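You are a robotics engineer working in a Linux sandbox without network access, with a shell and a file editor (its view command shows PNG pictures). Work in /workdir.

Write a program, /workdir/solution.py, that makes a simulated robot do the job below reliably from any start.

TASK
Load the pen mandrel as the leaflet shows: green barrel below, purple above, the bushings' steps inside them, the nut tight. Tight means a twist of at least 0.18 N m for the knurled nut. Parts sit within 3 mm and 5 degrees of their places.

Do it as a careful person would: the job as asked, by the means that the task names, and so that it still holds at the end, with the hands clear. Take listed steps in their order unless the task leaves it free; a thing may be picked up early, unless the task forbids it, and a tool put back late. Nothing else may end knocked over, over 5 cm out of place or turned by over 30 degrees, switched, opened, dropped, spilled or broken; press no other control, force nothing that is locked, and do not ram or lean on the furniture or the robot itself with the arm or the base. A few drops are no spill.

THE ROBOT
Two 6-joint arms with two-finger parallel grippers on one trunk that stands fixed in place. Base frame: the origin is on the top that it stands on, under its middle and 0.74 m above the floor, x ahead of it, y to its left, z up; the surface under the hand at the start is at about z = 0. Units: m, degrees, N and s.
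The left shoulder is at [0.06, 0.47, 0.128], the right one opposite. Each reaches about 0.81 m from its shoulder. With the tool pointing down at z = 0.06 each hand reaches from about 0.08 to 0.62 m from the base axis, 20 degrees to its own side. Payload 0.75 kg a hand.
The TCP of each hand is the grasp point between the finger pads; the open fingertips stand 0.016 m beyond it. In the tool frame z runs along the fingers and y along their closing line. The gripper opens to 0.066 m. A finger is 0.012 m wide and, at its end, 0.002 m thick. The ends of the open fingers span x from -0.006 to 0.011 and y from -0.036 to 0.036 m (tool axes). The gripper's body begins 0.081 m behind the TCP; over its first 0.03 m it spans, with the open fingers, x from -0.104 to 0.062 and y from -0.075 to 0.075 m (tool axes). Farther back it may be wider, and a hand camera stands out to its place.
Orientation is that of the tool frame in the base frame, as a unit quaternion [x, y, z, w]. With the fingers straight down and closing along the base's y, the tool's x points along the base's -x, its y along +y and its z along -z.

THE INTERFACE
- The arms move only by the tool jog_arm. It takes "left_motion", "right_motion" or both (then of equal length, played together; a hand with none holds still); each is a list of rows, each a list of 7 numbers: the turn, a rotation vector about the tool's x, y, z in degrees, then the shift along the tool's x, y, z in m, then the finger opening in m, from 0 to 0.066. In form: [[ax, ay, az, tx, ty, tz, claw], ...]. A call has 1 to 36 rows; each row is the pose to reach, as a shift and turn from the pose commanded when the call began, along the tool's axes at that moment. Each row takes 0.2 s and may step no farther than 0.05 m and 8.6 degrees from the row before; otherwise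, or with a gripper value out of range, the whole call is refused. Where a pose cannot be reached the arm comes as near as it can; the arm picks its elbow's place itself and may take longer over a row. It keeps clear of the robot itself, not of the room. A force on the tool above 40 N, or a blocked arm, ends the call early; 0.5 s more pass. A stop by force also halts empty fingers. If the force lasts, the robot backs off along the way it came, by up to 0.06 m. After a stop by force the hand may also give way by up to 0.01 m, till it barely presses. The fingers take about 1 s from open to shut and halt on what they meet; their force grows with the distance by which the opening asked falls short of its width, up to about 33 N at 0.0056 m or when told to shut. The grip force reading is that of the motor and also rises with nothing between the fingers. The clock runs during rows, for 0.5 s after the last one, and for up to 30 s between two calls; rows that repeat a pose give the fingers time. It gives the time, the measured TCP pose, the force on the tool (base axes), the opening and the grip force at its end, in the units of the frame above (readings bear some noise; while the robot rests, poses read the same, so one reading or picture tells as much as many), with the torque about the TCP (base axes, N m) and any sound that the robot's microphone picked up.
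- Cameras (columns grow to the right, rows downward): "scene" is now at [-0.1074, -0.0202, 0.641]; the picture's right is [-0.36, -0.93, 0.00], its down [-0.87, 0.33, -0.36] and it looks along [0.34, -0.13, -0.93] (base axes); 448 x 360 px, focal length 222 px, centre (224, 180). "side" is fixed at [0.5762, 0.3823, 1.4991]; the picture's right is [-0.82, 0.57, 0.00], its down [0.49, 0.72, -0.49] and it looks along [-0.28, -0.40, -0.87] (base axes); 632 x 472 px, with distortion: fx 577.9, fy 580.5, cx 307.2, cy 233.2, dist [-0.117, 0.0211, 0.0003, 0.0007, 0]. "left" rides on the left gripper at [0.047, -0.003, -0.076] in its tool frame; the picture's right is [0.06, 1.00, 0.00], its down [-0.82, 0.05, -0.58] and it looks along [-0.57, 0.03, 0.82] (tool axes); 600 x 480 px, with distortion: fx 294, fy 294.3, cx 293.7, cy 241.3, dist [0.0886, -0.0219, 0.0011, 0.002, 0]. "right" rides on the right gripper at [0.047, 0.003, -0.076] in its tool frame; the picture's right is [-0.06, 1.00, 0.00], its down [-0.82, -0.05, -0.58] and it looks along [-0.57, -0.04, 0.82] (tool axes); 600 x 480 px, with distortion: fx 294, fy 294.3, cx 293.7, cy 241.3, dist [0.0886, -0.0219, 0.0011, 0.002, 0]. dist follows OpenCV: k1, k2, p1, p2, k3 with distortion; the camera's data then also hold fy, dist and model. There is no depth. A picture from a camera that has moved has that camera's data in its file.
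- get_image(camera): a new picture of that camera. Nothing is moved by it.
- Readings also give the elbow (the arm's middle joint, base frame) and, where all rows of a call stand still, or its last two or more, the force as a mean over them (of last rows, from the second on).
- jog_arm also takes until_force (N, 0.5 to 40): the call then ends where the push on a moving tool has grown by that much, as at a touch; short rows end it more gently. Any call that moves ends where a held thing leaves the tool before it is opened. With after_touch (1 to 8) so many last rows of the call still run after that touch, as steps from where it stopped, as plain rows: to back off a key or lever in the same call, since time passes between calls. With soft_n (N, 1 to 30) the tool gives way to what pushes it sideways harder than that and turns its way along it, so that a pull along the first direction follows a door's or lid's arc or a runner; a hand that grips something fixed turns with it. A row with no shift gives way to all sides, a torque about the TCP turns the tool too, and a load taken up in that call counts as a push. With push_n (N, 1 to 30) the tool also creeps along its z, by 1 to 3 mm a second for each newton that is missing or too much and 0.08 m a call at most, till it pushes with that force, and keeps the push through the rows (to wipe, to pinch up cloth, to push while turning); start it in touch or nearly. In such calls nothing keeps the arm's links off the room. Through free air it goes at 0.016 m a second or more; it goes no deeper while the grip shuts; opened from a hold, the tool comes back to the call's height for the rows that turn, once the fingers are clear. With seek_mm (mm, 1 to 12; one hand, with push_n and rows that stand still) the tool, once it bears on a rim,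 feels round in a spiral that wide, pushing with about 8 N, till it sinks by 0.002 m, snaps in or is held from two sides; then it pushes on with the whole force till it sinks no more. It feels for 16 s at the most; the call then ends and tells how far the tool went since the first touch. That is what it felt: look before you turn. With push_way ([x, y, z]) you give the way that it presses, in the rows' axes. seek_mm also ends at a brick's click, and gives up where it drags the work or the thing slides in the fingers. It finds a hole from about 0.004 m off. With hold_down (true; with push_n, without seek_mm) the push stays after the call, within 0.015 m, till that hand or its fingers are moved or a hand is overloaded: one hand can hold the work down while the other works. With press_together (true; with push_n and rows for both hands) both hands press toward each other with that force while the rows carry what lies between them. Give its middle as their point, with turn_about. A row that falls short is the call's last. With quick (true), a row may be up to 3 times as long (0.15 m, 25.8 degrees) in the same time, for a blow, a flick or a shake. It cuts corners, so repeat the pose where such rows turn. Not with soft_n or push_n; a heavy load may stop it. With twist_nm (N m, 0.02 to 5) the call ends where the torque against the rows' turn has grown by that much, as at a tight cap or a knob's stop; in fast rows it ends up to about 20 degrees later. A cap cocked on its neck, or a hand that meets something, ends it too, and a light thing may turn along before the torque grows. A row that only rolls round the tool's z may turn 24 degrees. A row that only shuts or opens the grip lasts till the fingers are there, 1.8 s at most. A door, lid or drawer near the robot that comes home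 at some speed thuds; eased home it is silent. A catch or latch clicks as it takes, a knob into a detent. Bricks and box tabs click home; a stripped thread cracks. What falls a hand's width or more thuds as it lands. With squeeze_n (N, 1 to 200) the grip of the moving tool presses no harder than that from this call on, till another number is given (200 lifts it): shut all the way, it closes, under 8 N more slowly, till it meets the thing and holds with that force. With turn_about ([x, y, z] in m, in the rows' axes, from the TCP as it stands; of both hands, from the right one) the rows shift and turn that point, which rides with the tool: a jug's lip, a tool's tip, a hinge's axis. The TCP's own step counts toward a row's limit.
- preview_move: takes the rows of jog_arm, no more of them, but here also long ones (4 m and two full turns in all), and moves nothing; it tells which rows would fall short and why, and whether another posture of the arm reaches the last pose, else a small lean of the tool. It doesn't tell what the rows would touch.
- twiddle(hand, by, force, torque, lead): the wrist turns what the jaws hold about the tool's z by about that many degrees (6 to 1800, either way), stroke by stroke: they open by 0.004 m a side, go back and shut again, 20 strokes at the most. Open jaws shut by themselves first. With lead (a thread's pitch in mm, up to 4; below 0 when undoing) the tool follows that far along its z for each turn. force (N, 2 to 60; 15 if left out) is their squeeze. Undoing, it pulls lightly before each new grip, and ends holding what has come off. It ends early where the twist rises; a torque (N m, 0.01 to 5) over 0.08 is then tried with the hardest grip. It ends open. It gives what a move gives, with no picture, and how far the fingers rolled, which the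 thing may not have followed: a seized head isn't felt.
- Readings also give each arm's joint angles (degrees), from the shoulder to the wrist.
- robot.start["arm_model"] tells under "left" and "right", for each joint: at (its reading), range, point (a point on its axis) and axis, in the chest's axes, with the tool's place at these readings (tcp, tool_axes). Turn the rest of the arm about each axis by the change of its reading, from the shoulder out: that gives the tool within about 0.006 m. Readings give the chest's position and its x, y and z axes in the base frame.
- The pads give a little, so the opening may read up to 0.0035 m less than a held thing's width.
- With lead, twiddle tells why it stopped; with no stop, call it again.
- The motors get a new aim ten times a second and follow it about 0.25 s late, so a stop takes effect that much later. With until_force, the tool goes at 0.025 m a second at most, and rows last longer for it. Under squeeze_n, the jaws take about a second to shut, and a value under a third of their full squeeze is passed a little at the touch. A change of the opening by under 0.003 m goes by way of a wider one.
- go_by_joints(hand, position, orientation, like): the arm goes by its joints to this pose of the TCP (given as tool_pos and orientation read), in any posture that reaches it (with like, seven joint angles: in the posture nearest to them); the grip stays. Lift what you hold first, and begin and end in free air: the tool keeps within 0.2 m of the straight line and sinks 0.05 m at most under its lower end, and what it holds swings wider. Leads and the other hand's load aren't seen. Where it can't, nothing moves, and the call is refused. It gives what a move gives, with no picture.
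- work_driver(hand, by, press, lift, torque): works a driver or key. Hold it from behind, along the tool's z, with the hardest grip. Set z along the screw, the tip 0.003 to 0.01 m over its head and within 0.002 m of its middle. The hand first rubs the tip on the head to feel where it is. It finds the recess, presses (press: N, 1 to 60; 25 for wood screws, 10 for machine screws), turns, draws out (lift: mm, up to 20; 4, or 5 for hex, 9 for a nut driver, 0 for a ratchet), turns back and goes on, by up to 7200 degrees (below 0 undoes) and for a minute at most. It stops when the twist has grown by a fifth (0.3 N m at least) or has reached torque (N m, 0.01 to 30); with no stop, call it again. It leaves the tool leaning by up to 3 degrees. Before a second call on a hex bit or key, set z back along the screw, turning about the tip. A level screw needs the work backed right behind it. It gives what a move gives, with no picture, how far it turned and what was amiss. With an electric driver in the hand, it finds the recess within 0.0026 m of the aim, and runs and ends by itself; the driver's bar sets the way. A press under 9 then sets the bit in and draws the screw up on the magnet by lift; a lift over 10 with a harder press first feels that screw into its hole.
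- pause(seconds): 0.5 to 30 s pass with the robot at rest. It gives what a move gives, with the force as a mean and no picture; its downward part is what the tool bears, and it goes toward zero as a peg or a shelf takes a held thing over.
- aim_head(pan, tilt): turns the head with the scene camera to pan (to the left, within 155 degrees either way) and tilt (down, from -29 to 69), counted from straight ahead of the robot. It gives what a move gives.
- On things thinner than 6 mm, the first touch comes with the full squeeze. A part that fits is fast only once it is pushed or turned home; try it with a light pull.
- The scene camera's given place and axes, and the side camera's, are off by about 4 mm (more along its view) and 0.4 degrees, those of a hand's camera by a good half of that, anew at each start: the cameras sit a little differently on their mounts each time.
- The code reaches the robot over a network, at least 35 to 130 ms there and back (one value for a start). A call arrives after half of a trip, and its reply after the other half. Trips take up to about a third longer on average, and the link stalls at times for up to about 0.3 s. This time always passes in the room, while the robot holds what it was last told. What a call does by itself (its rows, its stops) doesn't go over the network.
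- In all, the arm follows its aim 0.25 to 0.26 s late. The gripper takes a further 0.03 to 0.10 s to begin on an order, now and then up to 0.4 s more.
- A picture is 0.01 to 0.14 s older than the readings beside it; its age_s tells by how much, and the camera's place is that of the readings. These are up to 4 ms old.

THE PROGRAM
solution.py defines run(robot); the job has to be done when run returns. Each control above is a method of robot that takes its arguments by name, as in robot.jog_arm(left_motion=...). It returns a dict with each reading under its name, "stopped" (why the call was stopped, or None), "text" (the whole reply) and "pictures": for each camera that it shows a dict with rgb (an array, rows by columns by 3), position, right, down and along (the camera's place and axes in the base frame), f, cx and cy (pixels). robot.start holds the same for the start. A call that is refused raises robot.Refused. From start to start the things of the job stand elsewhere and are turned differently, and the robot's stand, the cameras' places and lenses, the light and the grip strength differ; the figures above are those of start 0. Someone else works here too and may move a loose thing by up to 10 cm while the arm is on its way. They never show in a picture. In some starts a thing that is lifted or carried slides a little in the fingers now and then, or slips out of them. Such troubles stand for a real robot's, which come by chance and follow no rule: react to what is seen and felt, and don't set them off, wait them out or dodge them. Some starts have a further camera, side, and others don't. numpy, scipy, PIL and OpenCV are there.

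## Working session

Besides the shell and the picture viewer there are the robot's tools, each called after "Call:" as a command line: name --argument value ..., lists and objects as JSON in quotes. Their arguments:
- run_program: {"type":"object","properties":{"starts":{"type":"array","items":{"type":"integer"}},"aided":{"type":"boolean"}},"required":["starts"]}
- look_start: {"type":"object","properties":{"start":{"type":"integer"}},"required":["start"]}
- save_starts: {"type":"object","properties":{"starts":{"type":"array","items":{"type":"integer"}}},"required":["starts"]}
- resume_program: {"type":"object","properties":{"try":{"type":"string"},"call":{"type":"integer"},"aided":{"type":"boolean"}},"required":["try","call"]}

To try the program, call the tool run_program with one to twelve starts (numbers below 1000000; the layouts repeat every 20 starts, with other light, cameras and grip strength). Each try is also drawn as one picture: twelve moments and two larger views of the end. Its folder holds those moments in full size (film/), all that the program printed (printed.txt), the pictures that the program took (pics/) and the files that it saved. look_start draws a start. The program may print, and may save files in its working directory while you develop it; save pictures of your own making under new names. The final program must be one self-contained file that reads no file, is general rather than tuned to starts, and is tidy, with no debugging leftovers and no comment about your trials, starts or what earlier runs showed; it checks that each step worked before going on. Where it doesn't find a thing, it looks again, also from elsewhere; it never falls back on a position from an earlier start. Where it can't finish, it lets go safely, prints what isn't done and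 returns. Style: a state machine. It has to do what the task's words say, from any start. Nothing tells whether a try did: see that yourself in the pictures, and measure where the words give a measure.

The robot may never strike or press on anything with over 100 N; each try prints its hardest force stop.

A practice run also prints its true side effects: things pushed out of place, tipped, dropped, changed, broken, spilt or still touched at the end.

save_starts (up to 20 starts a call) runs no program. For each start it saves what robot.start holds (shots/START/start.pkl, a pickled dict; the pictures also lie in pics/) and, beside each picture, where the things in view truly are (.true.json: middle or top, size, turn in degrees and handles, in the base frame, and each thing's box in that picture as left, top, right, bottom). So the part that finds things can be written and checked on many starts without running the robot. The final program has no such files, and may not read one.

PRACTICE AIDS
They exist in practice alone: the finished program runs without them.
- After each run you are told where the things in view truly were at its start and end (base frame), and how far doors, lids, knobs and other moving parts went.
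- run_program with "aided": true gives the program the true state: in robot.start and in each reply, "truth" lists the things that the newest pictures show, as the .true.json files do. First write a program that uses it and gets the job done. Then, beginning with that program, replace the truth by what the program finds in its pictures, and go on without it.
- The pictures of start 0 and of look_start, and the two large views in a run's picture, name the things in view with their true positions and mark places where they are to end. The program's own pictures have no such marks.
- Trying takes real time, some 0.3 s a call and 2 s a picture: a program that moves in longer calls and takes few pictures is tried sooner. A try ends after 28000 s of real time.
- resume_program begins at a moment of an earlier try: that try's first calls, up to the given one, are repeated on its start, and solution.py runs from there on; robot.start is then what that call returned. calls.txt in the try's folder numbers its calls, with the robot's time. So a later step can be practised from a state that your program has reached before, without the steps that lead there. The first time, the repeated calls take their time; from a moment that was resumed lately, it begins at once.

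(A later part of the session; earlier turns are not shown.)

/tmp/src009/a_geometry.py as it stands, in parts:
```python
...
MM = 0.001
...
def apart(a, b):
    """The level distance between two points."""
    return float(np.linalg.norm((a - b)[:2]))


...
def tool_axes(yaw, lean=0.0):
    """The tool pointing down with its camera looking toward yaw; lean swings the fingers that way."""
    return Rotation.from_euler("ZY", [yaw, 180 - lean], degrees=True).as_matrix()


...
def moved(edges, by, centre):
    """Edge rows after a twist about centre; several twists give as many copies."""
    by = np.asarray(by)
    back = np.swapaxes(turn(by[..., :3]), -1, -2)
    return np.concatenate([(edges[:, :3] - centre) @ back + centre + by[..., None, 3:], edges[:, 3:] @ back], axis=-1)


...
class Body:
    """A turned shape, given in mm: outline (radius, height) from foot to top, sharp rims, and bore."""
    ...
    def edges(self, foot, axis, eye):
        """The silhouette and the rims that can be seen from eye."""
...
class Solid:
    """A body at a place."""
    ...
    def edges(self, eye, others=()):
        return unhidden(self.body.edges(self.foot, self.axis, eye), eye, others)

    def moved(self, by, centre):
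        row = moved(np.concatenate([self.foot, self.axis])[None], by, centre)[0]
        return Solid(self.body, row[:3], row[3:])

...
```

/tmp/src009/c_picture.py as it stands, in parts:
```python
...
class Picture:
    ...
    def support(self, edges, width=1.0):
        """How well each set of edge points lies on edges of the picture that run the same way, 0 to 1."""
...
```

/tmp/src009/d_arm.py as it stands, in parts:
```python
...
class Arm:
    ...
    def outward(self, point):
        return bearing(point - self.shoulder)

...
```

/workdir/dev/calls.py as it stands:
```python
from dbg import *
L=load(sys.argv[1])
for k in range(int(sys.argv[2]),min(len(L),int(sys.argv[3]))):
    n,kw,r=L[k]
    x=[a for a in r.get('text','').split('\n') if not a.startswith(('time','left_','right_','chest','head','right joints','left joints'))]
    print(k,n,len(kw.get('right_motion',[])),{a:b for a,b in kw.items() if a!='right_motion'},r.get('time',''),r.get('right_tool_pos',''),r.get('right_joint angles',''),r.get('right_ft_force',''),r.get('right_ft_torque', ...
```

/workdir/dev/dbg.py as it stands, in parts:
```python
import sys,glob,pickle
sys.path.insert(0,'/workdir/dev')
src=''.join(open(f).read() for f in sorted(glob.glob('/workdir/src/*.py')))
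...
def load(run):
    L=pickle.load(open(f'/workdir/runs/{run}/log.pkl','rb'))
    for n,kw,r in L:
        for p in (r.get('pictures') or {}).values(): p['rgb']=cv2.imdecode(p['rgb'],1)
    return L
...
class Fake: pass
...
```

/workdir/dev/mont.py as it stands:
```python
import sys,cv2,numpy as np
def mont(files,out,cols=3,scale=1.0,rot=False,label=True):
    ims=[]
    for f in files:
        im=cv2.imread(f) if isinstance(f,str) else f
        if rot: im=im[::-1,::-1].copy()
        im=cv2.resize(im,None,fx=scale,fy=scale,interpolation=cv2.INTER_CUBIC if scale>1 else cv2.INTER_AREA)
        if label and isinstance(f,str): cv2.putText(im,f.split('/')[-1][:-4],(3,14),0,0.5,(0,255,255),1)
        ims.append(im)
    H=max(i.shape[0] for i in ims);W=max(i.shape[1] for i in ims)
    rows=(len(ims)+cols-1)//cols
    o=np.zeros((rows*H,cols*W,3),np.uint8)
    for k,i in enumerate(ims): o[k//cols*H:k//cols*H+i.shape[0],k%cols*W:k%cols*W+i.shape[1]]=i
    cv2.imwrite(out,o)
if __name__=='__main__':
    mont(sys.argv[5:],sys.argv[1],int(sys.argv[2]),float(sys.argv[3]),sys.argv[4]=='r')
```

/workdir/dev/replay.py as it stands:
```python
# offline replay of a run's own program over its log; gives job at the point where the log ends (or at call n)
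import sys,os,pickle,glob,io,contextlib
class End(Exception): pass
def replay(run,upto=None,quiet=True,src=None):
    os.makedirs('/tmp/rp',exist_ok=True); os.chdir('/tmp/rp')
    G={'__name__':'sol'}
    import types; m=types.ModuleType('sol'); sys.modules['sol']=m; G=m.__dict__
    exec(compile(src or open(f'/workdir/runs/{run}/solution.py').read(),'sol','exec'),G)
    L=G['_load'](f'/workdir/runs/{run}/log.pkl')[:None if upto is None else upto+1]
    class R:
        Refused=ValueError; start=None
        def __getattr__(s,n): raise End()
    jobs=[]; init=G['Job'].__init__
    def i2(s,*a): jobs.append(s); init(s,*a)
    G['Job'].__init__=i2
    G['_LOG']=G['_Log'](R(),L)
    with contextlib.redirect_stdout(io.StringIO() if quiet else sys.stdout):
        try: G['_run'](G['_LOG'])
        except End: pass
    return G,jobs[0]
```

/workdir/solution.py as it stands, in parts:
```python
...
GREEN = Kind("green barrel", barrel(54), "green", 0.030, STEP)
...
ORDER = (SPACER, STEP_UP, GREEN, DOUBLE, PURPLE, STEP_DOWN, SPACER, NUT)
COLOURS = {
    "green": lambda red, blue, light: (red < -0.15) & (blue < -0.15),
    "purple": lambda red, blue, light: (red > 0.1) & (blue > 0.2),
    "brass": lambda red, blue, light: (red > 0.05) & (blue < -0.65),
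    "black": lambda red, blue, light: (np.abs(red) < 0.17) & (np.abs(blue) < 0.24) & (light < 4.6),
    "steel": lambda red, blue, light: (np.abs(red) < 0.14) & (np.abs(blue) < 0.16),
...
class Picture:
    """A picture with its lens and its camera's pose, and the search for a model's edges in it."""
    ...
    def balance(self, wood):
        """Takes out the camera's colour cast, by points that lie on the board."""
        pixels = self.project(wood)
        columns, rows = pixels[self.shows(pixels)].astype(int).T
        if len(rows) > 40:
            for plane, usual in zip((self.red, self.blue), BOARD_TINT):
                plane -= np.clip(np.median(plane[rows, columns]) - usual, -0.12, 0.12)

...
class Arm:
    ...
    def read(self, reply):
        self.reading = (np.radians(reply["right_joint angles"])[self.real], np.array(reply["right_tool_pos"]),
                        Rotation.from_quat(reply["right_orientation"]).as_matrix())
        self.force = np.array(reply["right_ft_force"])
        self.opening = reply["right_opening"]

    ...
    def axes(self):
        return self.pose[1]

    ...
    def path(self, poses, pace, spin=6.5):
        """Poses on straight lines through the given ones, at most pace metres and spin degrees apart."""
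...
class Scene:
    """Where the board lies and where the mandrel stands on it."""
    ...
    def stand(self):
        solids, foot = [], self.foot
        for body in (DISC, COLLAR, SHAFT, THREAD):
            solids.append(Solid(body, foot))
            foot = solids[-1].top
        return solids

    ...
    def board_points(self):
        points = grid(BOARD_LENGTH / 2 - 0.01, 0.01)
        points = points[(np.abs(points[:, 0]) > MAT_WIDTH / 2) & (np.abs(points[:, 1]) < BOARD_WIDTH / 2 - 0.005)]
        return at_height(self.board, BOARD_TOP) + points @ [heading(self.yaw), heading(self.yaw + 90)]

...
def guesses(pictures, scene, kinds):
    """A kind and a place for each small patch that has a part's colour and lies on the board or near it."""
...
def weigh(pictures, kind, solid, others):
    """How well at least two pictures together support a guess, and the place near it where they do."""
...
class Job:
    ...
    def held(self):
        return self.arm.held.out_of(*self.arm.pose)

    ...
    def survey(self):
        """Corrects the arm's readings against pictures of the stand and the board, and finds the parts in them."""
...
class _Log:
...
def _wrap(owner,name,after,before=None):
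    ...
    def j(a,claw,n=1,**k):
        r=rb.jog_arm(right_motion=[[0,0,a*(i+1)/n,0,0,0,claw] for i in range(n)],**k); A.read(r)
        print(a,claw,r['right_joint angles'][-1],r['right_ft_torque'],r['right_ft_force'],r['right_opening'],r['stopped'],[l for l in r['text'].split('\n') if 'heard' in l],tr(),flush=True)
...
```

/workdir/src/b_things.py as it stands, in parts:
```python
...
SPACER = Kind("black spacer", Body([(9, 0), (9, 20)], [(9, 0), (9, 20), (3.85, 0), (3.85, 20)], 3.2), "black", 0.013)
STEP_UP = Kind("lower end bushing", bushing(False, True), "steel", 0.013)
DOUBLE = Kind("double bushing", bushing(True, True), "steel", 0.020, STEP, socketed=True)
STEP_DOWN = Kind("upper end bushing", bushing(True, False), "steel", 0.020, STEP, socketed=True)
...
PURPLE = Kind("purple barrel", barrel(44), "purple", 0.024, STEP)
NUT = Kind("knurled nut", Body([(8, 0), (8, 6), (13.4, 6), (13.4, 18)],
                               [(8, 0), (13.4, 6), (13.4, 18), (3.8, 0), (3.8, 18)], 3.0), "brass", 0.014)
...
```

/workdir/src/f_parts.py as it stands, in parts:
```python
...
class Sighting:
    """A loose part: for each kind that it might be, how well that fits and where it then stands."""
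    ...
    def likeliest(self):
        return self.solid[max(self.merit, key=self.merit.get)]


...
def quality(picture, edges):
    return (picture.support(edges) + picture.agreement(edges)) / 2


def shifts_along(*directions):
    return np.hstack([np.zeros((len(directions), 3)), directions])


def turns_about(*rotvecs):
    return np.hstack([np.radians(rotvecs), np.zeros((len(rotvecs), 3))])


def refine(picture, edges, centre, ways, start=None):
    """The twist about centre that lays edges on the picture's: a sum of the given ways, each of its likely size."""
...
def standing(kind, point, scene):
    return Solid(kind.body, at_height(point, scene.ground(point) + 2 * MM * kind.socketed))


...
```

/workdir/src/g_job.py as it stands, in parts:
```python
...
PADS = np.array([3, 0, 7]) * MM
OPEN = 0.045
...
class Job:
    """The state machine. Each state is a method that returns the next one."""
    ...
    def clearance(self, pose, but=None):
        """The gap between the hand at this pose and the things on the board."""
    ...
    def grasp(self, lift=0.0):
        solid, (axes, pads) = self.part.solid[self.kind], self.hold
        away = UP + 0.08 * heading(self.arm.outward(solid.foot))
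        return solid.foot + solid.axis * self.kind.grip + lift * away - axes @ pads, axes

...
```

```bash
cd /workdir && for s in 26 27 28; do echo == $s; sed -n '/ screw /,/check knurled/p' runs/013_start$s/printed.txt | head -32 | cut -c1-230 | sed "s/'hand': 'right', 'by': 1800, 'force': 15, 'torque': 0.26, 'lead': 1.27//"; done
```

```text
== 26
[250] t=407.6 screw knurled nut
      settle True [ 0.3  0.2  0.5 -0.  -0.4  0.6]
   [256] {'until_force': 18} p [ 0.192  -0.2257  0.2586] f [ 3.2  9.1 13.2] w 0.0256 
      down_to 0.2340 left 6.1
[256] t=415.9 feel_in knurled nut
   [257] {'push_n': 8, 'seek_mm': 3} p [ 0.1929 -0.2229  0.2528] f [0.2 0.3 2.5] w 0.0255 ['the right tool went since the first touch: [0.0008, 0.0026, -0.0059]', 'stopped in row 2 (right hand): it sank and bears again, or is held
   [258] {} p [ 0.1944 -0.2215  0.2477] f [-0.8  1.3 -0.8] w 0.0655 ['fingers rolled: 536.0', 'strokes: 5']
      settle True [ 0.5  0.   0.  -0.6  0.8  0.7]
   [264] {} p [ 0.1941 -0.2217  0.246 ] f [1.6 2.7 1.4] w 0.0657 ['fingers rolled: 496.0', 'strokes: 6']
      settle True [-0.1  0.1 -0.   0.2  0.2 -0.2]
   [268] {} p [ 0.1963 -0.2251  0.2441] f [ 0.7  2.4 -0.9] w 0.0655 ['fingers rolled: 126.0', 'strokes: 3']
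   [269] {} p [ 0.1966 -0.2253  0.2441] f [ 0.6  3.3 -0.1] w 0.0444 ['right hand out of reach, approached as far as the arm can: row 1 (row 1: joint 6 at its end (1 is at the shoulder); short by 0.013 m and 1.0 degrees)']
      settle False [ 0.   0.2 -0.  -4.3 -0.5  6.3]
   [270] {} p [ 0.1995 -0.2142  0.2784] f [-2.5 -4.2 -4.2] w 0.0656 ['stopped: the force on the tool changed by as much as was asked; the commanded pose is now 
[270] t=760.7 let_go knurled nut
[272] t=763.2 check knurled nut
== 27
[234] t=389.8 screw knurled nut
      settle True [ 0.1  0.1 -0.3  0.1 -0.1  0.4]
   [241] {'until_force': 18} p [ 0.2007 -0.2293  0.259 ] f [ 1.7  4.8 11.2] w 0.0271 
      down_to 0.2340 left 4.9
[241] t=397.7 feel_in knurled nut
   [242] {'push_n': 8, 'seek_mm': 3} p [ 0.1997 -0.2293  0.2546] f [6.  0.3 9.1] w 0.0262 ['the right tool went since the first touch: [-0.0009, -0.0001, -0.0046]']
   [243] {} p [ 0.1989 -0.2314  0.2508] f [-1.2 -1.8 -3.2] w 0.0612 ['fingers rolled: 691.0', 'strokes: 6']
      settle True [ 0.2 -0.3  0.1 -0.2  0.4  0.2]
   [246] {} p [ 0.2001 -0.2281  0.2514] f [1.8 2.4 0.8] w 0.0657 ['fingers rolled: 103.0', 'strokes: 3']
      settle True [-0.1 -0.2  0.  -0.4  0.2 -0.2]
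   [252] {} p [ 0.1984 -0.2309  0.2525] f [-0.9  0.2 -1.7] w 0.0624 ['fingers rolled: 280.0', 'strokes: 5']
      settle True [-0.3  0.1 -0.  -0.5 -0.4 -0.2]
   [257] {} p [ 0.1992 -0.2309  0.2512] f [-0.3  0.6  0.4] w 0.0659 ['fingers rolled: 720.0', 'strokes: 5']
      settle True [ 0.2 -0.1 -0.2  1.3  0.1 -0.6]
   [263] {} p [ 0.192  -0.2257  0.2505] f [-1.1  1.9  2.2] w 0.0 ['fingers rolled: 370.0', 'strokes: 3', 'stopped: the grip shut on nothing']
[263] t=719.4 let_go knurled nut
[265] t=722.1 check knurled nut
== 28
[359] t=617.4 screw knurled nut
      settle True [-0.   0.3  0.2  0.2 -0.2 -0.2]
   [364] {'until_force': 18} p [ 0.2028 -0.2294  0.2569] f [-1.1 -0.6 13.8] w 0.0266 
      down_to 0.2340 left 6.6
[364] t=624.7 feel_in knurled nut
   [365] {'push_n': 8, 'seek_mm': 3} p [ 0.2026 -0.2291  0.2551] f [ 3.1  6.  11.2] w 0.0262 ['the right tool went since the first touch: [0.0001, -0.0001, -0.002]']
   [366] {} p [ 0.2015 -0.2333  0.2464] f [1.7 2.8 1.6] w 0.0665 ['fingers rolled: 690.0', 'strokes: 5']
      settle True [-0.1  0.1  0.   0.4 -0.3  1. ]
   [372] {} p [ 0.2057 -0.2206  0.2749] f [-0.8 -3.1 -5.3] w 0.0661 ['stopped: the force on the tool changed by as much as was asked; the commanded pose is now 
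[372] t=758.9 let_go knurled nut
[374] t=761.4 check knurled nut
```

```bash
cd /workdir/dev && python calls.py 013_start20 27 33 | cut -c1-330; cat > /tmp/t1.py <<'E'
import sys; sys.path.insert(0,'/workdir/dev')
from replay import *
import numpy as np, cv2
from mont import mont
class Stop(Exception): pass
def grab(run):
    src=open(f'/workdir/runs/{run}/solution.py').read()+'''
_G=[]
def find_parts(p,s,k):
    _G.append((p,s)); raise SystemExit
'''
    try: replay(run,src=src)
    except SystemExit: pass
    G=sys.modules['sol'].__dict__
    return G,*G['_G'][0]
import pickle
for run in sys.argv[1:]:
    G,P,sc=grab(run)
    out=[dict(rgb=p.rgb,eye=p.eye,axes=p.axes,focal=p.focal,centre=p.centre,dist=p.dist,blocked=p.blocked) for p in P]
    pickle.dump((out,sc.board,sc.yaw,sc.foot),open(f'/workdir/runs/{run}/survey.pkl','wb'))
E
export OMP_NUM_THREADS=1; (python /tmp/t1.py 013_start20 013_start22 013_start23 013_start24 & python /tmp/t1.py 013_start25 013_start26 013_start27 013_start28; wait); cp /tmp/t1.py grab_survey.py
cat >> dbg.py <<'E'
def survey_of(run):
    out,b,y,f=pickle.load(open(f'/workdir/runs/{run}/survey.pkl','rb')); sc=Scene(b,y,f); P=[]
    for d in out:
        p=Picture(dict(rgb=d['rgb'],position=d['eye'],right=d['axes'][:,0],down=d['axes'][:,1],along=d['axes'][:,2],f=d['focal'][0],fy=d['focal'][1],cx=d['centre'][0],cy=d['centre'][1],dist=d['dist']))
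        p.blocked=d['blocked']; p.balance(sc.board_points()); P.append(p)
    return P,sc
E
python - <<'E'
from dbg import *
P,sc=survey_of('013_start22'); ims=[]
for p in P:
    m=COLOURS['green'](p.red,p.blue,p.light); im=(255*(p.rgb[...,::-1]/255.)**.75).astype(np.uint8)
    mask = ndimage.binary_opening(ndimage.binary_closing(m, iterations=2))
    im[mask&~ndimage.binary_erosion(mask)]=(0,0,255); ims.append(im[::-1,::-1].copy())
mont(ims,'/workdir/view/m.png',4,.66)
g=guesses(P,sc,{GREEN}); 
for k,s in g: print(s.foot,weigh(P,k,s,sc.stand()))
E
```

```text
27 preview_move 13 {}      ["right hand would fall short: row 12, 13 (row 12: the arm would meet the robot's body; short by 0.004 m and 0.0 degrees; no clear posture reaches the last pose from here; it does with the tool turned by [-15.0, 0.0, 0.0] degrees about the base axes)"]
28 preview_move 13 {}      ["right hand would fall short: row 12, 13 (row 12: the arm would meet the robot's body; short by 0.013 m and 0.0 degrees; no clear posture reaches the last pose from here; it does with the tool turned by [-15.0, 4.0, 0.0] degrees about the base axes)"]
29 preview_move 13 {}      ["right hand would fall short: row 12, 13 (row 12: the arm would meet the robot's body; short by 0.017 m and 0.0 degrees; no clear posture reaches the last pose from here; it does with the tool turned by [-11.0, 10.0, 0.0] degrees about the base axes)"]
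30 preview_move 13 {}      ["right hand would fall short: row 13 (row 13: the arm would meet the robot's body; short by 0.003 m and 0.0 degrees; no clear posture reaches the last pose from here; it does with the tool turned by [-14.0, -4.0, 0.0] degrees about the base axes)"]
31 preview_move 19 {}      ["right hand would fall short: row 18, 19 (row 18: the arm would meet the robot's body; short by 0.019 m and 0.0 degrees; no clear posture reaches the last pose from here; it does with the tool turned by [-15.0, 0.0, 0.0] degrees about the base axes)"]
32 preview_move 13 {}      ["right hand would fall short: row 12, 13 (row 12: the arm would meet the robot's body; short by 0.01 m and 0.0 degrees; no clear posture reaches the last pose from here; it does with the tool turned by [-13.0, 7.0, 0.0] degrees about the base axes)"]
[ 0.3458 -0.3012  0.    ] (np.float64(0.21452395434910274), Solid(body=<dbg.Body object at 0x7f6b528d7050>, foot=array([ 0.3488, -0.3079,  0.    ]), axis=array([0., 0., 1.])))
[ 0.2361 -0.3776  0.014 ] (0.0, Solid(body=<dbg.Body object at 0x7f6b528d7050>, foot=array([ 0.2361, -0.3776,  0.014 ]), axis=array([0., 0., 1.])))
[ 0.3356 -0.3052  0.    ] (np.float64(0.13131848862700884), Solid(body=<dbg.Body object at 0x7f6b528d7050>, foot=array([ 0.3379, -0.309 ,  0.    ]), axis=array([0., 0., 1.])))
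[ 0.2423 -0.3735  0.014 ] (0.0, Solid(body=<dbg.Body object at 0x7f6b528d7050>, foot=array([ 0.2423, -0.3735,  0.014 ]), axis=array([0., 0., 1.])))
```

View /workdir/view/m.png

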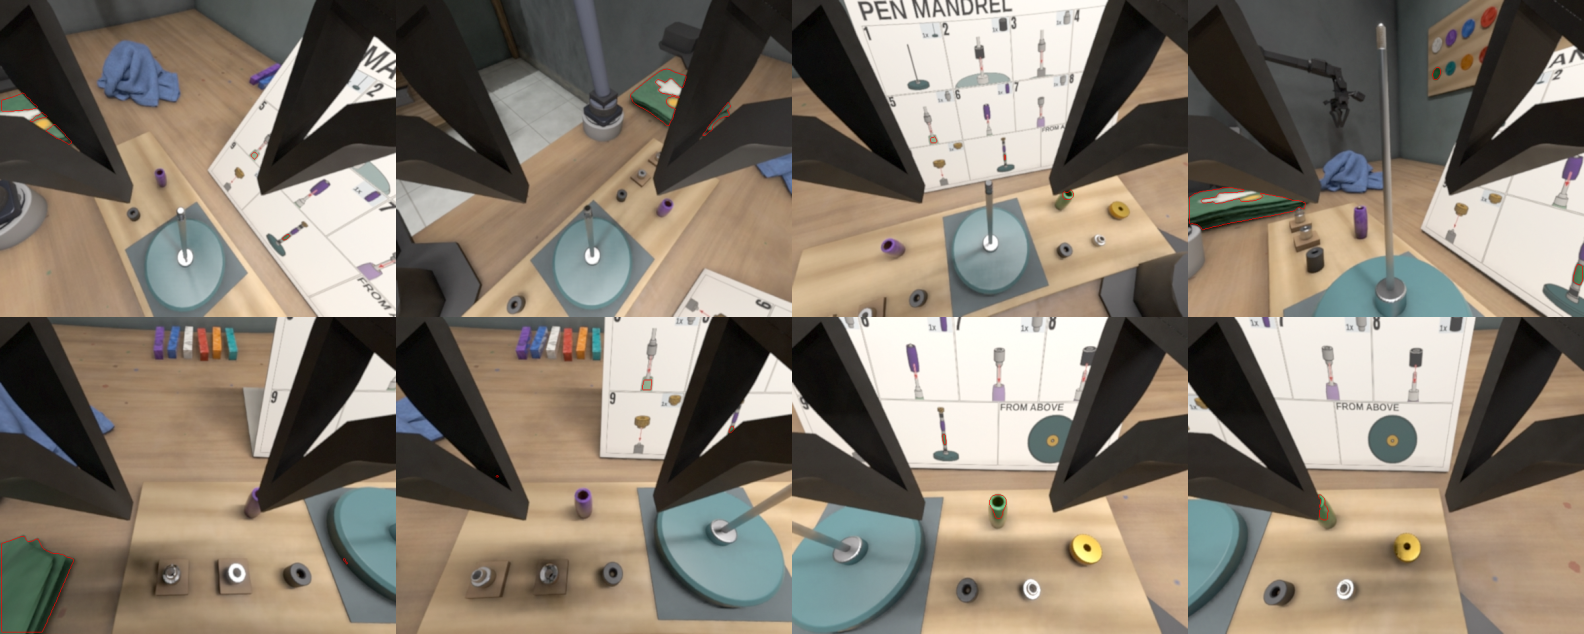

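```bash
cd /workdir/dev && python - <<'E'
from dbg import *
import kin
r=Fake(); r.start=kin.S
job=Job(r); job.scene=Scene(np.array([.2,-.23,.016]),90,np.array([.2,-.23,.016])); job.arm.claw=OPEN
T=[(SPACER,.165,-.34),(STEP_UP,.165,-.4),(GREEN,.235,-.37),(DOUBLE,.165,0),(PURPLE,.235,-.09),(STEP_DOWN,.165,-.06),(SPACER,.165,-.12),(NUT,.2,-.46)]
job.loose=[Sighting({k:1},{k:standing(k,np.array([x,y,0]),job.scene)}) for k,x,y in T]
sw=range(-60,61,10); print(list(sw))
for i,(k,x,y) in enumerate(T):
    job.loaded=i; job.part=job.loose[0]; print(k.name, round(apart(job.part.likeliest.foot,job.arm.shoulder),3))
    for lean in (0,-8,-16):
        o=[]
        for s in sw:
            job.hold=tool_axes(job.arm.outward(job.part.likeliest.foot)+s,lean),PADS
            o.append('%3d'%(1e3*min(job.clearance(job.grasp(l),job.part) for l in (0,.05,.12))))
        print('  ',lean,' '.join(o))
    job.loose.pop(0)
E
cd ..; grep -h -A1 "hold swing" runs/013_start2[678]/printed.txt | grep -v "^--" | cut -c1-60 | paste - - | awk '{print $3,$5,$7,$9,$10,$11}' | tr '\n' ';'; grep -h "r_read" runs/013_*/printed.txt | awk '$2>0.14 && $2<.19'; grep -h "^the " runs/013_*/printed.txt | sort | uniq -c
```

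```text
[-60, -50, -40, -30, -20, -10, 0, 10, 20, 30, 40, 50, 60]
black spacer 0.167
   0  10  10  10   6  -3  -3  -3   0   0   0  -3  -3  -3
   -8   9  10   9   0  -3  -3  -3  -3  -3  -3  -3  -3  -3
   -16   9   5   2  -5  -3  -3  -3  -3  -3  -3  -3  -3  -3
lower end bushing 0.126
   0   1  10  13  11  12  14  14  13  15   9   1   1   7
   -8  -3   4   8   9  11  14  15  14  11   4  -3   1   7
   -16  -6  -1   2   6  10  13  13  10  -3  -3  -5   0  -3
green barrel 0.201
   0  45  45  45  43  43  46  44  42  39  22   9  18  27
   -8  44  46  46  47  47  46  41  37  36  22   3  -3   2
   -16  43  46  47  48  48  44  37  32  30  22   3  -3  -3
double bushing 0.481
   0  13  16  22  27  31  34  36  37  37  35  33  29  25
   -8  15  18  24  28  34  38  42  43  42  40  36  31  26
   -16  16  20  23  27  32  37  40  42  41  39  35  30  25
purple barrel 0.418
   0  40  38  33  29  29  28  29  28  26  25  27  29  27
   -8  44  44  38  34  30  29  29  27  24  23  21  24  26
   -16  46  44  40  35  31  29  29  27  23  18  14  17  22
upper end bushing 0.423
   0  13  16  21  27  31  34  37  38  38  36  34  31  26
   -8  15  18  22  26  31  36  39  41  41  39  35  30  25
   -16  16  18  21  25  30  35  38  40  40  38  34  29  24
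black spacer 0.365
   0  14  14  13  15  10  14  22  28  29  32  32  29  27
   -8  13  14  14  16  18  23  27  34  39  41  41  38  33
   -16  13  15  15  17  21  26  32  36  42  45  45  41  36
knurled nut 0.14
   0 117 113 112 112 113 117 118 112 108 101  94  89  91
   -8 126 121 117 114 115 118 117 111 103  88  77  69  65
   -16 131 125 120 117 117 118 117 110  95  76  62  53  36
-30 0 0.0 black spacer 0.69;-3 -16 0.0 lower end bushing;0 0 0.0 green barrel 0.72;0 0 0.0 double bushing 0.78;0 0 0.0 purple barrel 0.73;0 0 0.0 upper end bushing;15 0 0.0 black spacer 0.70;0 -16 -3.0 knurled nut 0.86;-30 0 0.0 black spacer 0.66;-3 -16 0.0 lower end bushing;0 0 0.0 green barrel 0.69;0 0 0.0 double bushing 0.76;0 0 0.0 purple barrel 0.73;0 0 0.0 upper end bushing;15 0 0.0 black spacer 0.66;-0 0 -3.0 knurled nut 0.75;-30 0 0.0 black spacer 0.63;3 -16 0.0 lower end bushing;0 0 0.0 green barrel 0.71;0 0 0.0 double bushing 0.75;0 0 0.0 purple barrel 0.71;0 0 0.0 upper end bushing;15 0 0.0 black spacer 0.69;-0 -16 -3.0 knurled nut 0.85;      r_read 0.1630 [ 50.  -22.8 153.2   1.4  50.1  32.9]
      r_read 0.1627 [ 49.3 -22.8 153.6   2.6  49.4  28.3]
      r_read 0.1663 [ 50.5 -22.5 152.7   0.5  50.   26.9]
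      r_read 0.1648 [ 48.9 -22.7 152.9   2.6  50.1  27. ]
      r_read 0.1632 [ 47.9 -22.9 153.2   3.6  50.2  32.5]
      r_read 0.1707 [ 53.8 -23.2 153.5  -2.4  47.6  25.9]
      r_read 0.1665 [ 50.7 -23.7 153.7   1.8  48.5  27.2]
      r_read 0.1651 [ 50.3 -22.9 153.3   1.2  49.3  29.4]
      2 the black spacer is out of reach
     35 the green barrel is not to be seen
      4 the knurled nut does not go down to its seat
      1 the knurled nut is not on the rod
      3 the knurled nut is not to be seen
```

```bash
cd /workdir && for s in 26 27 28; do grep -h -A2 " carry " runs/013_start$s/printed.txt | grep -v "^--" | paste - - - | sed 's/  */ /g' | cut -c1-190; done; grep -h -A4 " lower [a-z]" runs/013_start2[678]/printed.txt | grep -c feel_in; grep -h "feel_in\|reseat" runs/013_*/printed.txt | cut -d' ' -f3- | sort | uniq -c; grep -h "heard\|left the" runs/013_*/printed.txt | cut -c1-250
```

```text
[37] t=91.2 carry black spacer	 held 0.66 foot by [ 0.1 -0. -1.5] axis [ 0. -0.] -> [1.8 0. ]	 rod [ 0. -0.1 -0. 0.2 0.5 -0.8] agr 0.92
[75] t=140.2 carry lower end bushing	 held 0.88 foot by [ 1.6 -0. -2.4] axis [15.8 0. ] -> [14.1 -0. ]	 rod [ 0.1 -0.1 -0. 0.3 0.6 -0.7] agr 0.89
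[103] t=187.1 carry green barrel	 held 0.72 foot by [-0.3 -0.2 0.1] axis [0.5 0. ] -> [0.7 0.1]	 rod [ 0.2 -0.2 -0. 0.3 0.3 -0.9] agr 0.87
[137] t=240.9 carry double bushing	 held 0.81 foot by [ 0.7 0. -4.2] axis [-0.1 0. ] -> [ 2.3 -0. ]	 rod [ 0.1 -0.3 -0. 0.3 0.4 -0.8] agr 0.89
[157] t=277.8 carry purple barrel	 held 0.80 foot by [-0.7 -0.2 -0.1] axis [-0.2 -0. ] -> [0.4 0.2]	 rod [-0. -0.1 0. 0.6 0.9 -0.7] agr 0.87
[184] t=320.8 carry upper end bushing	 held 0.78 foot by [ 1.6 0. -2.1] axis [ 0.9 -0. ] -> [-0.6 0.1]	 rod [ 0.2 -0.2 -0. 0.2 0.2 -0.7] agr 0.84
[209] t=360.5 carry black spacer	 held 0.65 foot by [-0.9 -0.1 0. ] axis [-0.1 0. ] -> [-0.7 0. ]	 rod [ 0. -0.1 0. 0.6 0.9 -0.4] agr 0.85
[248] t=402.7 carry knurled nut	 held 0.86 foot by [-0.4 0. -1.2] axis [16. 0.] -> [21. 0.]	 rod [ 0.1 -0.2 0. 0.5 0.4 -0.6] agr 0.88
[37] t=87.5 carry black spacer	 held 0.68 foot by [ 0.3 -0. -1.2] axis [-0.2 0. ] -> [ 2.1 -0. ]	 rod [-0.3 0.3 0. 1. 0.8 -1. ] agr 0.88
[76] t=141.5 carry lower end bushing	 held 0.85 foot by [ 2.4 0. -2.1] axis [15.9 0. ] -> [14.4 -0.1]	 rod [ 0.1 -0. 0. 0.2 0.1 -1.1] agr 0.89
[104] t=186.9 carry green barrel	 held 0.74 foot by [-0.3 -0.1 -0.1] axis [0. 0.] -> [0.6 0. ]	 rod [ 0.2 -0.1 0. 0.2 -0.1 -1. ] agr 0.86
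[142] t=239.8 carry double bushing	 held 0.75 foot by [ 1.4 0.1 -3.3] axis [ 0.4 -0. ] -> [ 3.1 -0.1]	 rod [ 0.2 -0.1 0. 0. -0.1 -0.9] agr 0.92
[161] t=273.9 carry purple barrel	 held 0.74 foot by [0.4 0.1 0. ] axis [-0. 0.] -> [ 0.5 -0.5]	 rod [ 0.2 -0.1 -0. 0.1 -0.1 -1. ] agr 0.90
[188] t=314.6 carry upper end bushing	 held 0.77 foot by [-0.1 0.1 -0.1] axis [-0.4 0. ] -> [-1.4 0. ]	 rod [ 0.3 -0.2 -0. -0.3 -0.2 -1. ] agr 0.87
[212] t=353.0 carry black spacer	 held 0.69 foot by [-0.3 -0. -0.1] axis [0. 0.] -> [2.1 0. ]	 rod [ 0.3 -0.1 -0. -0.1 -0.2 -0.9] agr 0.85
[232] t=384.9 carry knurled nut	 held 0.78 foot by [ 0.9 0.1 -0.4] axis [-0.3 0. ] -> [-1.2 0. ]	 rod [ 0.1 -0. -0. 0.5 0.3 -0.8] agr 0.87
[35] t=89.9 carry black spacer	 held 0.68 foot by [ 0.1 -0.1 -1.2] axis [0.1 0. ] -> [ 1.9 -0.1]	 rod [-0.1 -0. -0. 0.4 0.3 -1.2] agr 0.89
[79] t=140.3 carry lower end bushing	 held 0.85 foot by [ 2.2 -0. -2.3] axis [15.7 -0. ] -> [14.1 0. ]	 rod [-0. -0. -0. 0.4 0.6 -1.2] agr 0.89
[216] t=385.9 carry green barrel	 held 0.73 foot by [-0.4 -0.2 -0.1] axis [ 0.3 -0. ] -> [0.4 0. ]	 rod [-0.4 0.2 0. 1.3 2. -1. ] agr 0.85
[246] t=435.2 carry double bushing	 held 0.80 foot by [ 1.7 -0.1 -2.8] axis [-0. -0.] -> [-0.3 -0.1]	 rod [ 0.3 -0.2 0. 0.2 0. -1.2] agr 0.87
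[271] t=475.9 carry purple barrel	 held 0.74 foot by [-0.4 -0.3 0.2] axis [-0.1 -0. ] -> [0.4 0.3]	 rod [ 0.2 -0.2 -0. 0. 0.1 -1.3] agr 0.87
[299] t=519.2 carry upper end bushing	 held 0.78 foot by [ 1.8 -0.1 -1.4] axis [-0. -0.] -> [-1.4 -0. ]	 rod [ 0.2 -0.2 0. -0.1 0.1 -1.2] agr 0.83
[321] t=574.3 carry black spacer	 held 0.66 foot by [ 0. -0.1 0.1] axis [0. 0.] -> [-0.3 0.1]	 rod [ 0.1 -0.1 -0. 0.8 0.5 -1. ] agr 0.88
[357] t=612.5 carry knurled nut	 held 0.81 foot by [ 1.6 0.1 -3.2] axis [15.7 -0. ] -> [17.3 -0.1]	 rod [ 0.2 -0.1 -0. 0.5 0.2 -1.1] agr 0.87
1
      1 feel_in black spacer
      3 feel_in knurled nut
      1 feel_in lower end bushing
      1 feel_in upper end bushing
      4 reseat knurled nut
```

```bash
cd /workdir && grep -h "stopped in\|out of reach," runs/013_*/printed.txt | cut -c1-210 | head -40; python dev/mont.py view/m.png 6 0.6 n $(ls runs/013_start2[678]/ov*held*.jpg)
```

```text
   [257] {'push_n': 8, 'seek_mm': 3} p [ 0.1929 -0.2229  0.2528] f [0.2 0.3 2.5] w 0.0255 ['the right tool went since the first touch: [0.0008, 0.0026, -0.0059]', 'stopped in row 2 (right hand): it sank and bea
   [269] {} p [ 0.1966 -0.2253  0.2441] f [ 0.6  3.3 -0.1] w 0.0444 ['right hand out of reach, approached as far as the arm can: row 1 (row 1: joint 6 at its end (1 is at the shoulder); short by 0.013 m and 1.0
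   [125] {'until_force': 18} p [ 0.1987 -0.2336  0.1268] f [-0.4  0.1 -2.5] w 0.0192 ["stopped in row 3 (right hand): the force on the tool changed by as much as was asked; the commanded pose now lies on the ro
   [86] {'until_force': 18} p [ 0.2037 -0.2266  0.2541] f [-2.8 -4.8 -5. ] w 0.0147 ["stopped in row 3 (right hand): the force on the tool changed by as much as was asked; the commanded pose now lies on the row
   [307] {'until_force': 18} p [ 0.2034 -0.2273  0.2407] f [ 0.2  0.2 -5.6] w 0.0146 ["stopped in row 6 (right hand): the force on the tool changed by as much as was asked; the commanded pose now lies on the ro
```

View /workdir/view/m.png

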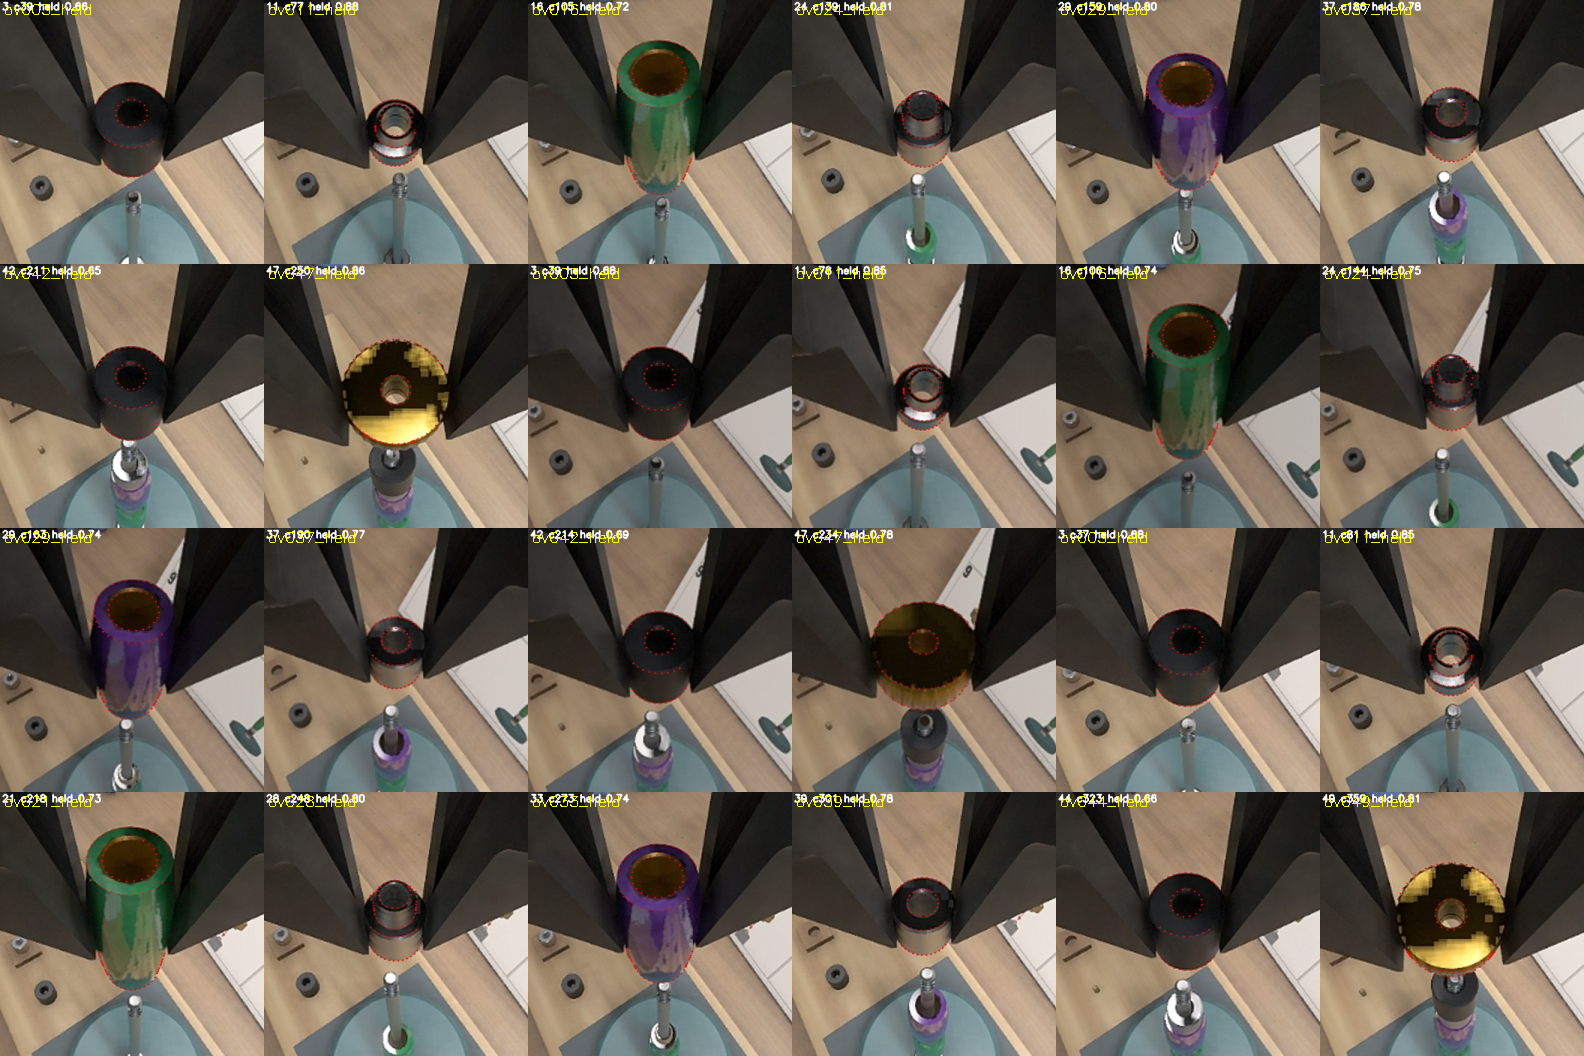

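```bash
cd /workdir/dev && cat > grab_held.py <<'E'
import sys; sys.path.insert(0,'/workdir/dev')
from replay import *
import pickle
for run in sys.argv[1:]:
    src=open(f'/workdir/runs/{run}/solution.py').read()+'''
_G=[]
def _pd(p): return dict(rgb=p.rgb,eye=p.eye.copy(),axes=p.axes.copy(),focal=p.focal,centre=p.centre,dist=p.dist,blocked=p.blocked)
def _nm(b): return [k.name for k in ORDER if k.body is b][0]
_wrap(globals(),'locate_held',lambda r,p,s,axes,pads:_G.append(('held',_nm(s.body),_pd(p),s.foot,s.axis,axes,pads)))
_wrap(Job,'rise',lambda r,j,p,i:_G.append(('rise',i,_pd(p),j.scene.board,j.scene.yaw,j.scene.foot,j.loaded)))
'''
    try: replay(run,src=src)
    except BaseException as e: print(run,repr(e))
    G=sys.modules['sol'].__dict__
    pickle.dump(G['_G'],open(f'/workdir/runs/{run}/held.pkl','wb')); print(run,len(G['_G']))
E
export OMP_NUM_THREADS=1; time (python grab_held.py 013_start26 013_start27 & python grab_held.py 013_start28 013_start22; wait)
```

```text
013_start26 16
013_start27 21
013_start28 25
013_start22 9
real	4m2.881s
user	7m7.796s
sys	0m8.571s
```

```bash
cd /workdir/dev && cat >> dbg.py <<'E'
def topic(d):
    p=Picture(dict(rgb=d['rgb'],position=d['eye'],right=d['axes'][:,0],down=d['axes'][:,1],along=d['axes'][:,2],f=d['focal'][0],fy=d['focal'][1],cx=d['centre'][0],cy=d['centre'][1],dist=d['dist']))
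    p.blocked=d['blocked']; return p
E
cat > t25.py <<'E'
from dbg import *
K={k.name:k for k in ORDER}
H=[h for f in sorted(glob.glob('/workdir/runs/013*/held.pkl')) for h in pickle.load(open(f,'rb')) if h[0]=='held']
def bush(lo,hi):
    def f(r,rs,rt,rb,ht):
        low=7*lo; high=low+14
        o,rims=[(r,low),(r,high)],[(r,low),(r,high),(rb,0),(rb,high+7*hi)]
        if lo: o,rims=[(rt,0),(rs,ht),(rs,7),*o],[*rims,(rs,low)]
        if hi: o,rims=[*o,(rs,high),(rs,high+7-ht),(rt,high+7)],[*rims,(rs,high)]
        return Body(o,rims,3.2,1.2)
    return f
M={'black spacer':(lambda r,rb:Body([(r,0),(r,20)],[(r,0),(r,20),(rb,0),(rb,20)],3.2),[9,3.85]),
 'lower end bushing':(bush(0,1),[7.5,5.1,4.2,3.8,2]),'double bushing':(bush(1,1),[7.5,5.1,4.2,3.8,2]),'upper end bushing':(bush(1,0),[7.5,5.1,4.2,3.8,2]),
 'knurled nut':(lambda r,rb:Body([(8,0),(8,6),(r,6),(r,18)],[(8,0),(r,6),(r,18),(rb,0),(rb,18)],3.0),[13.4,3.8])}
def ev(name,x):
    out=[]
    for _,n,d,foot,axis,axes,pads in H:
        if n!=name: continue
        p=topic(d) if 'p' not in d else d['p']; d['p']=p
        s=Solid(M[name][0](*x),foot,axis); a,c,l=axes.T
        ways=np.vstack([shifts_along(a*2*MM,c*.6*MM,l*.05*MM),turns_about(c*1,a*.5)])
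        tr=np.array([[u,0,0,v,0] for u in np.linspace(-1,1,17) for v in (-1,0,1)])
        b=p.support(moved(s.edges(p.eye),tr@ways,pads)).argmax(); s=s.moved(tr[b]@ways,pads)
        s=s.moved(refine(p,s.edges(p.eye),pads,ways),pads); out.append(quality(p,s.edges(p.eye)))
    return np.mean(out)
for name,(f,x) in M.items():
    x=list(x); best=ev(name,x); print(name,round(best,3))
    for rep in range(2):
      for i in range(len(x)):
        res=[]
        for d in (-.3,-.15,.15,.3):
            y=list(x); y[i]+=d*(3 if i==4 else 1); res.append((ev(name,y),y))
        q,y=max(res)
        if q>best+.002: best,x=q,y
    print('   ',np.round(x,2),round(best,3),flush=True)
E
time python t25.py
```

```text
black spacer 0.651
    [9.15 3.4 ] 0.782
lower end bushing 0.794
    [7.65 5.25 4.2  3.65 2.45] 0.882
double bushing 0.703
    [7.8  5.1  4.5  3.8  1.55] 0.785
upper end bushing 0.722
    [7.65 5.1  4.2  4.1  2.  ] 0.851
knurled nut 0.777
    [13.85  3.95] 0.813
real	0m42.944s
user	0m42.714s
sys	0m0.290s
```

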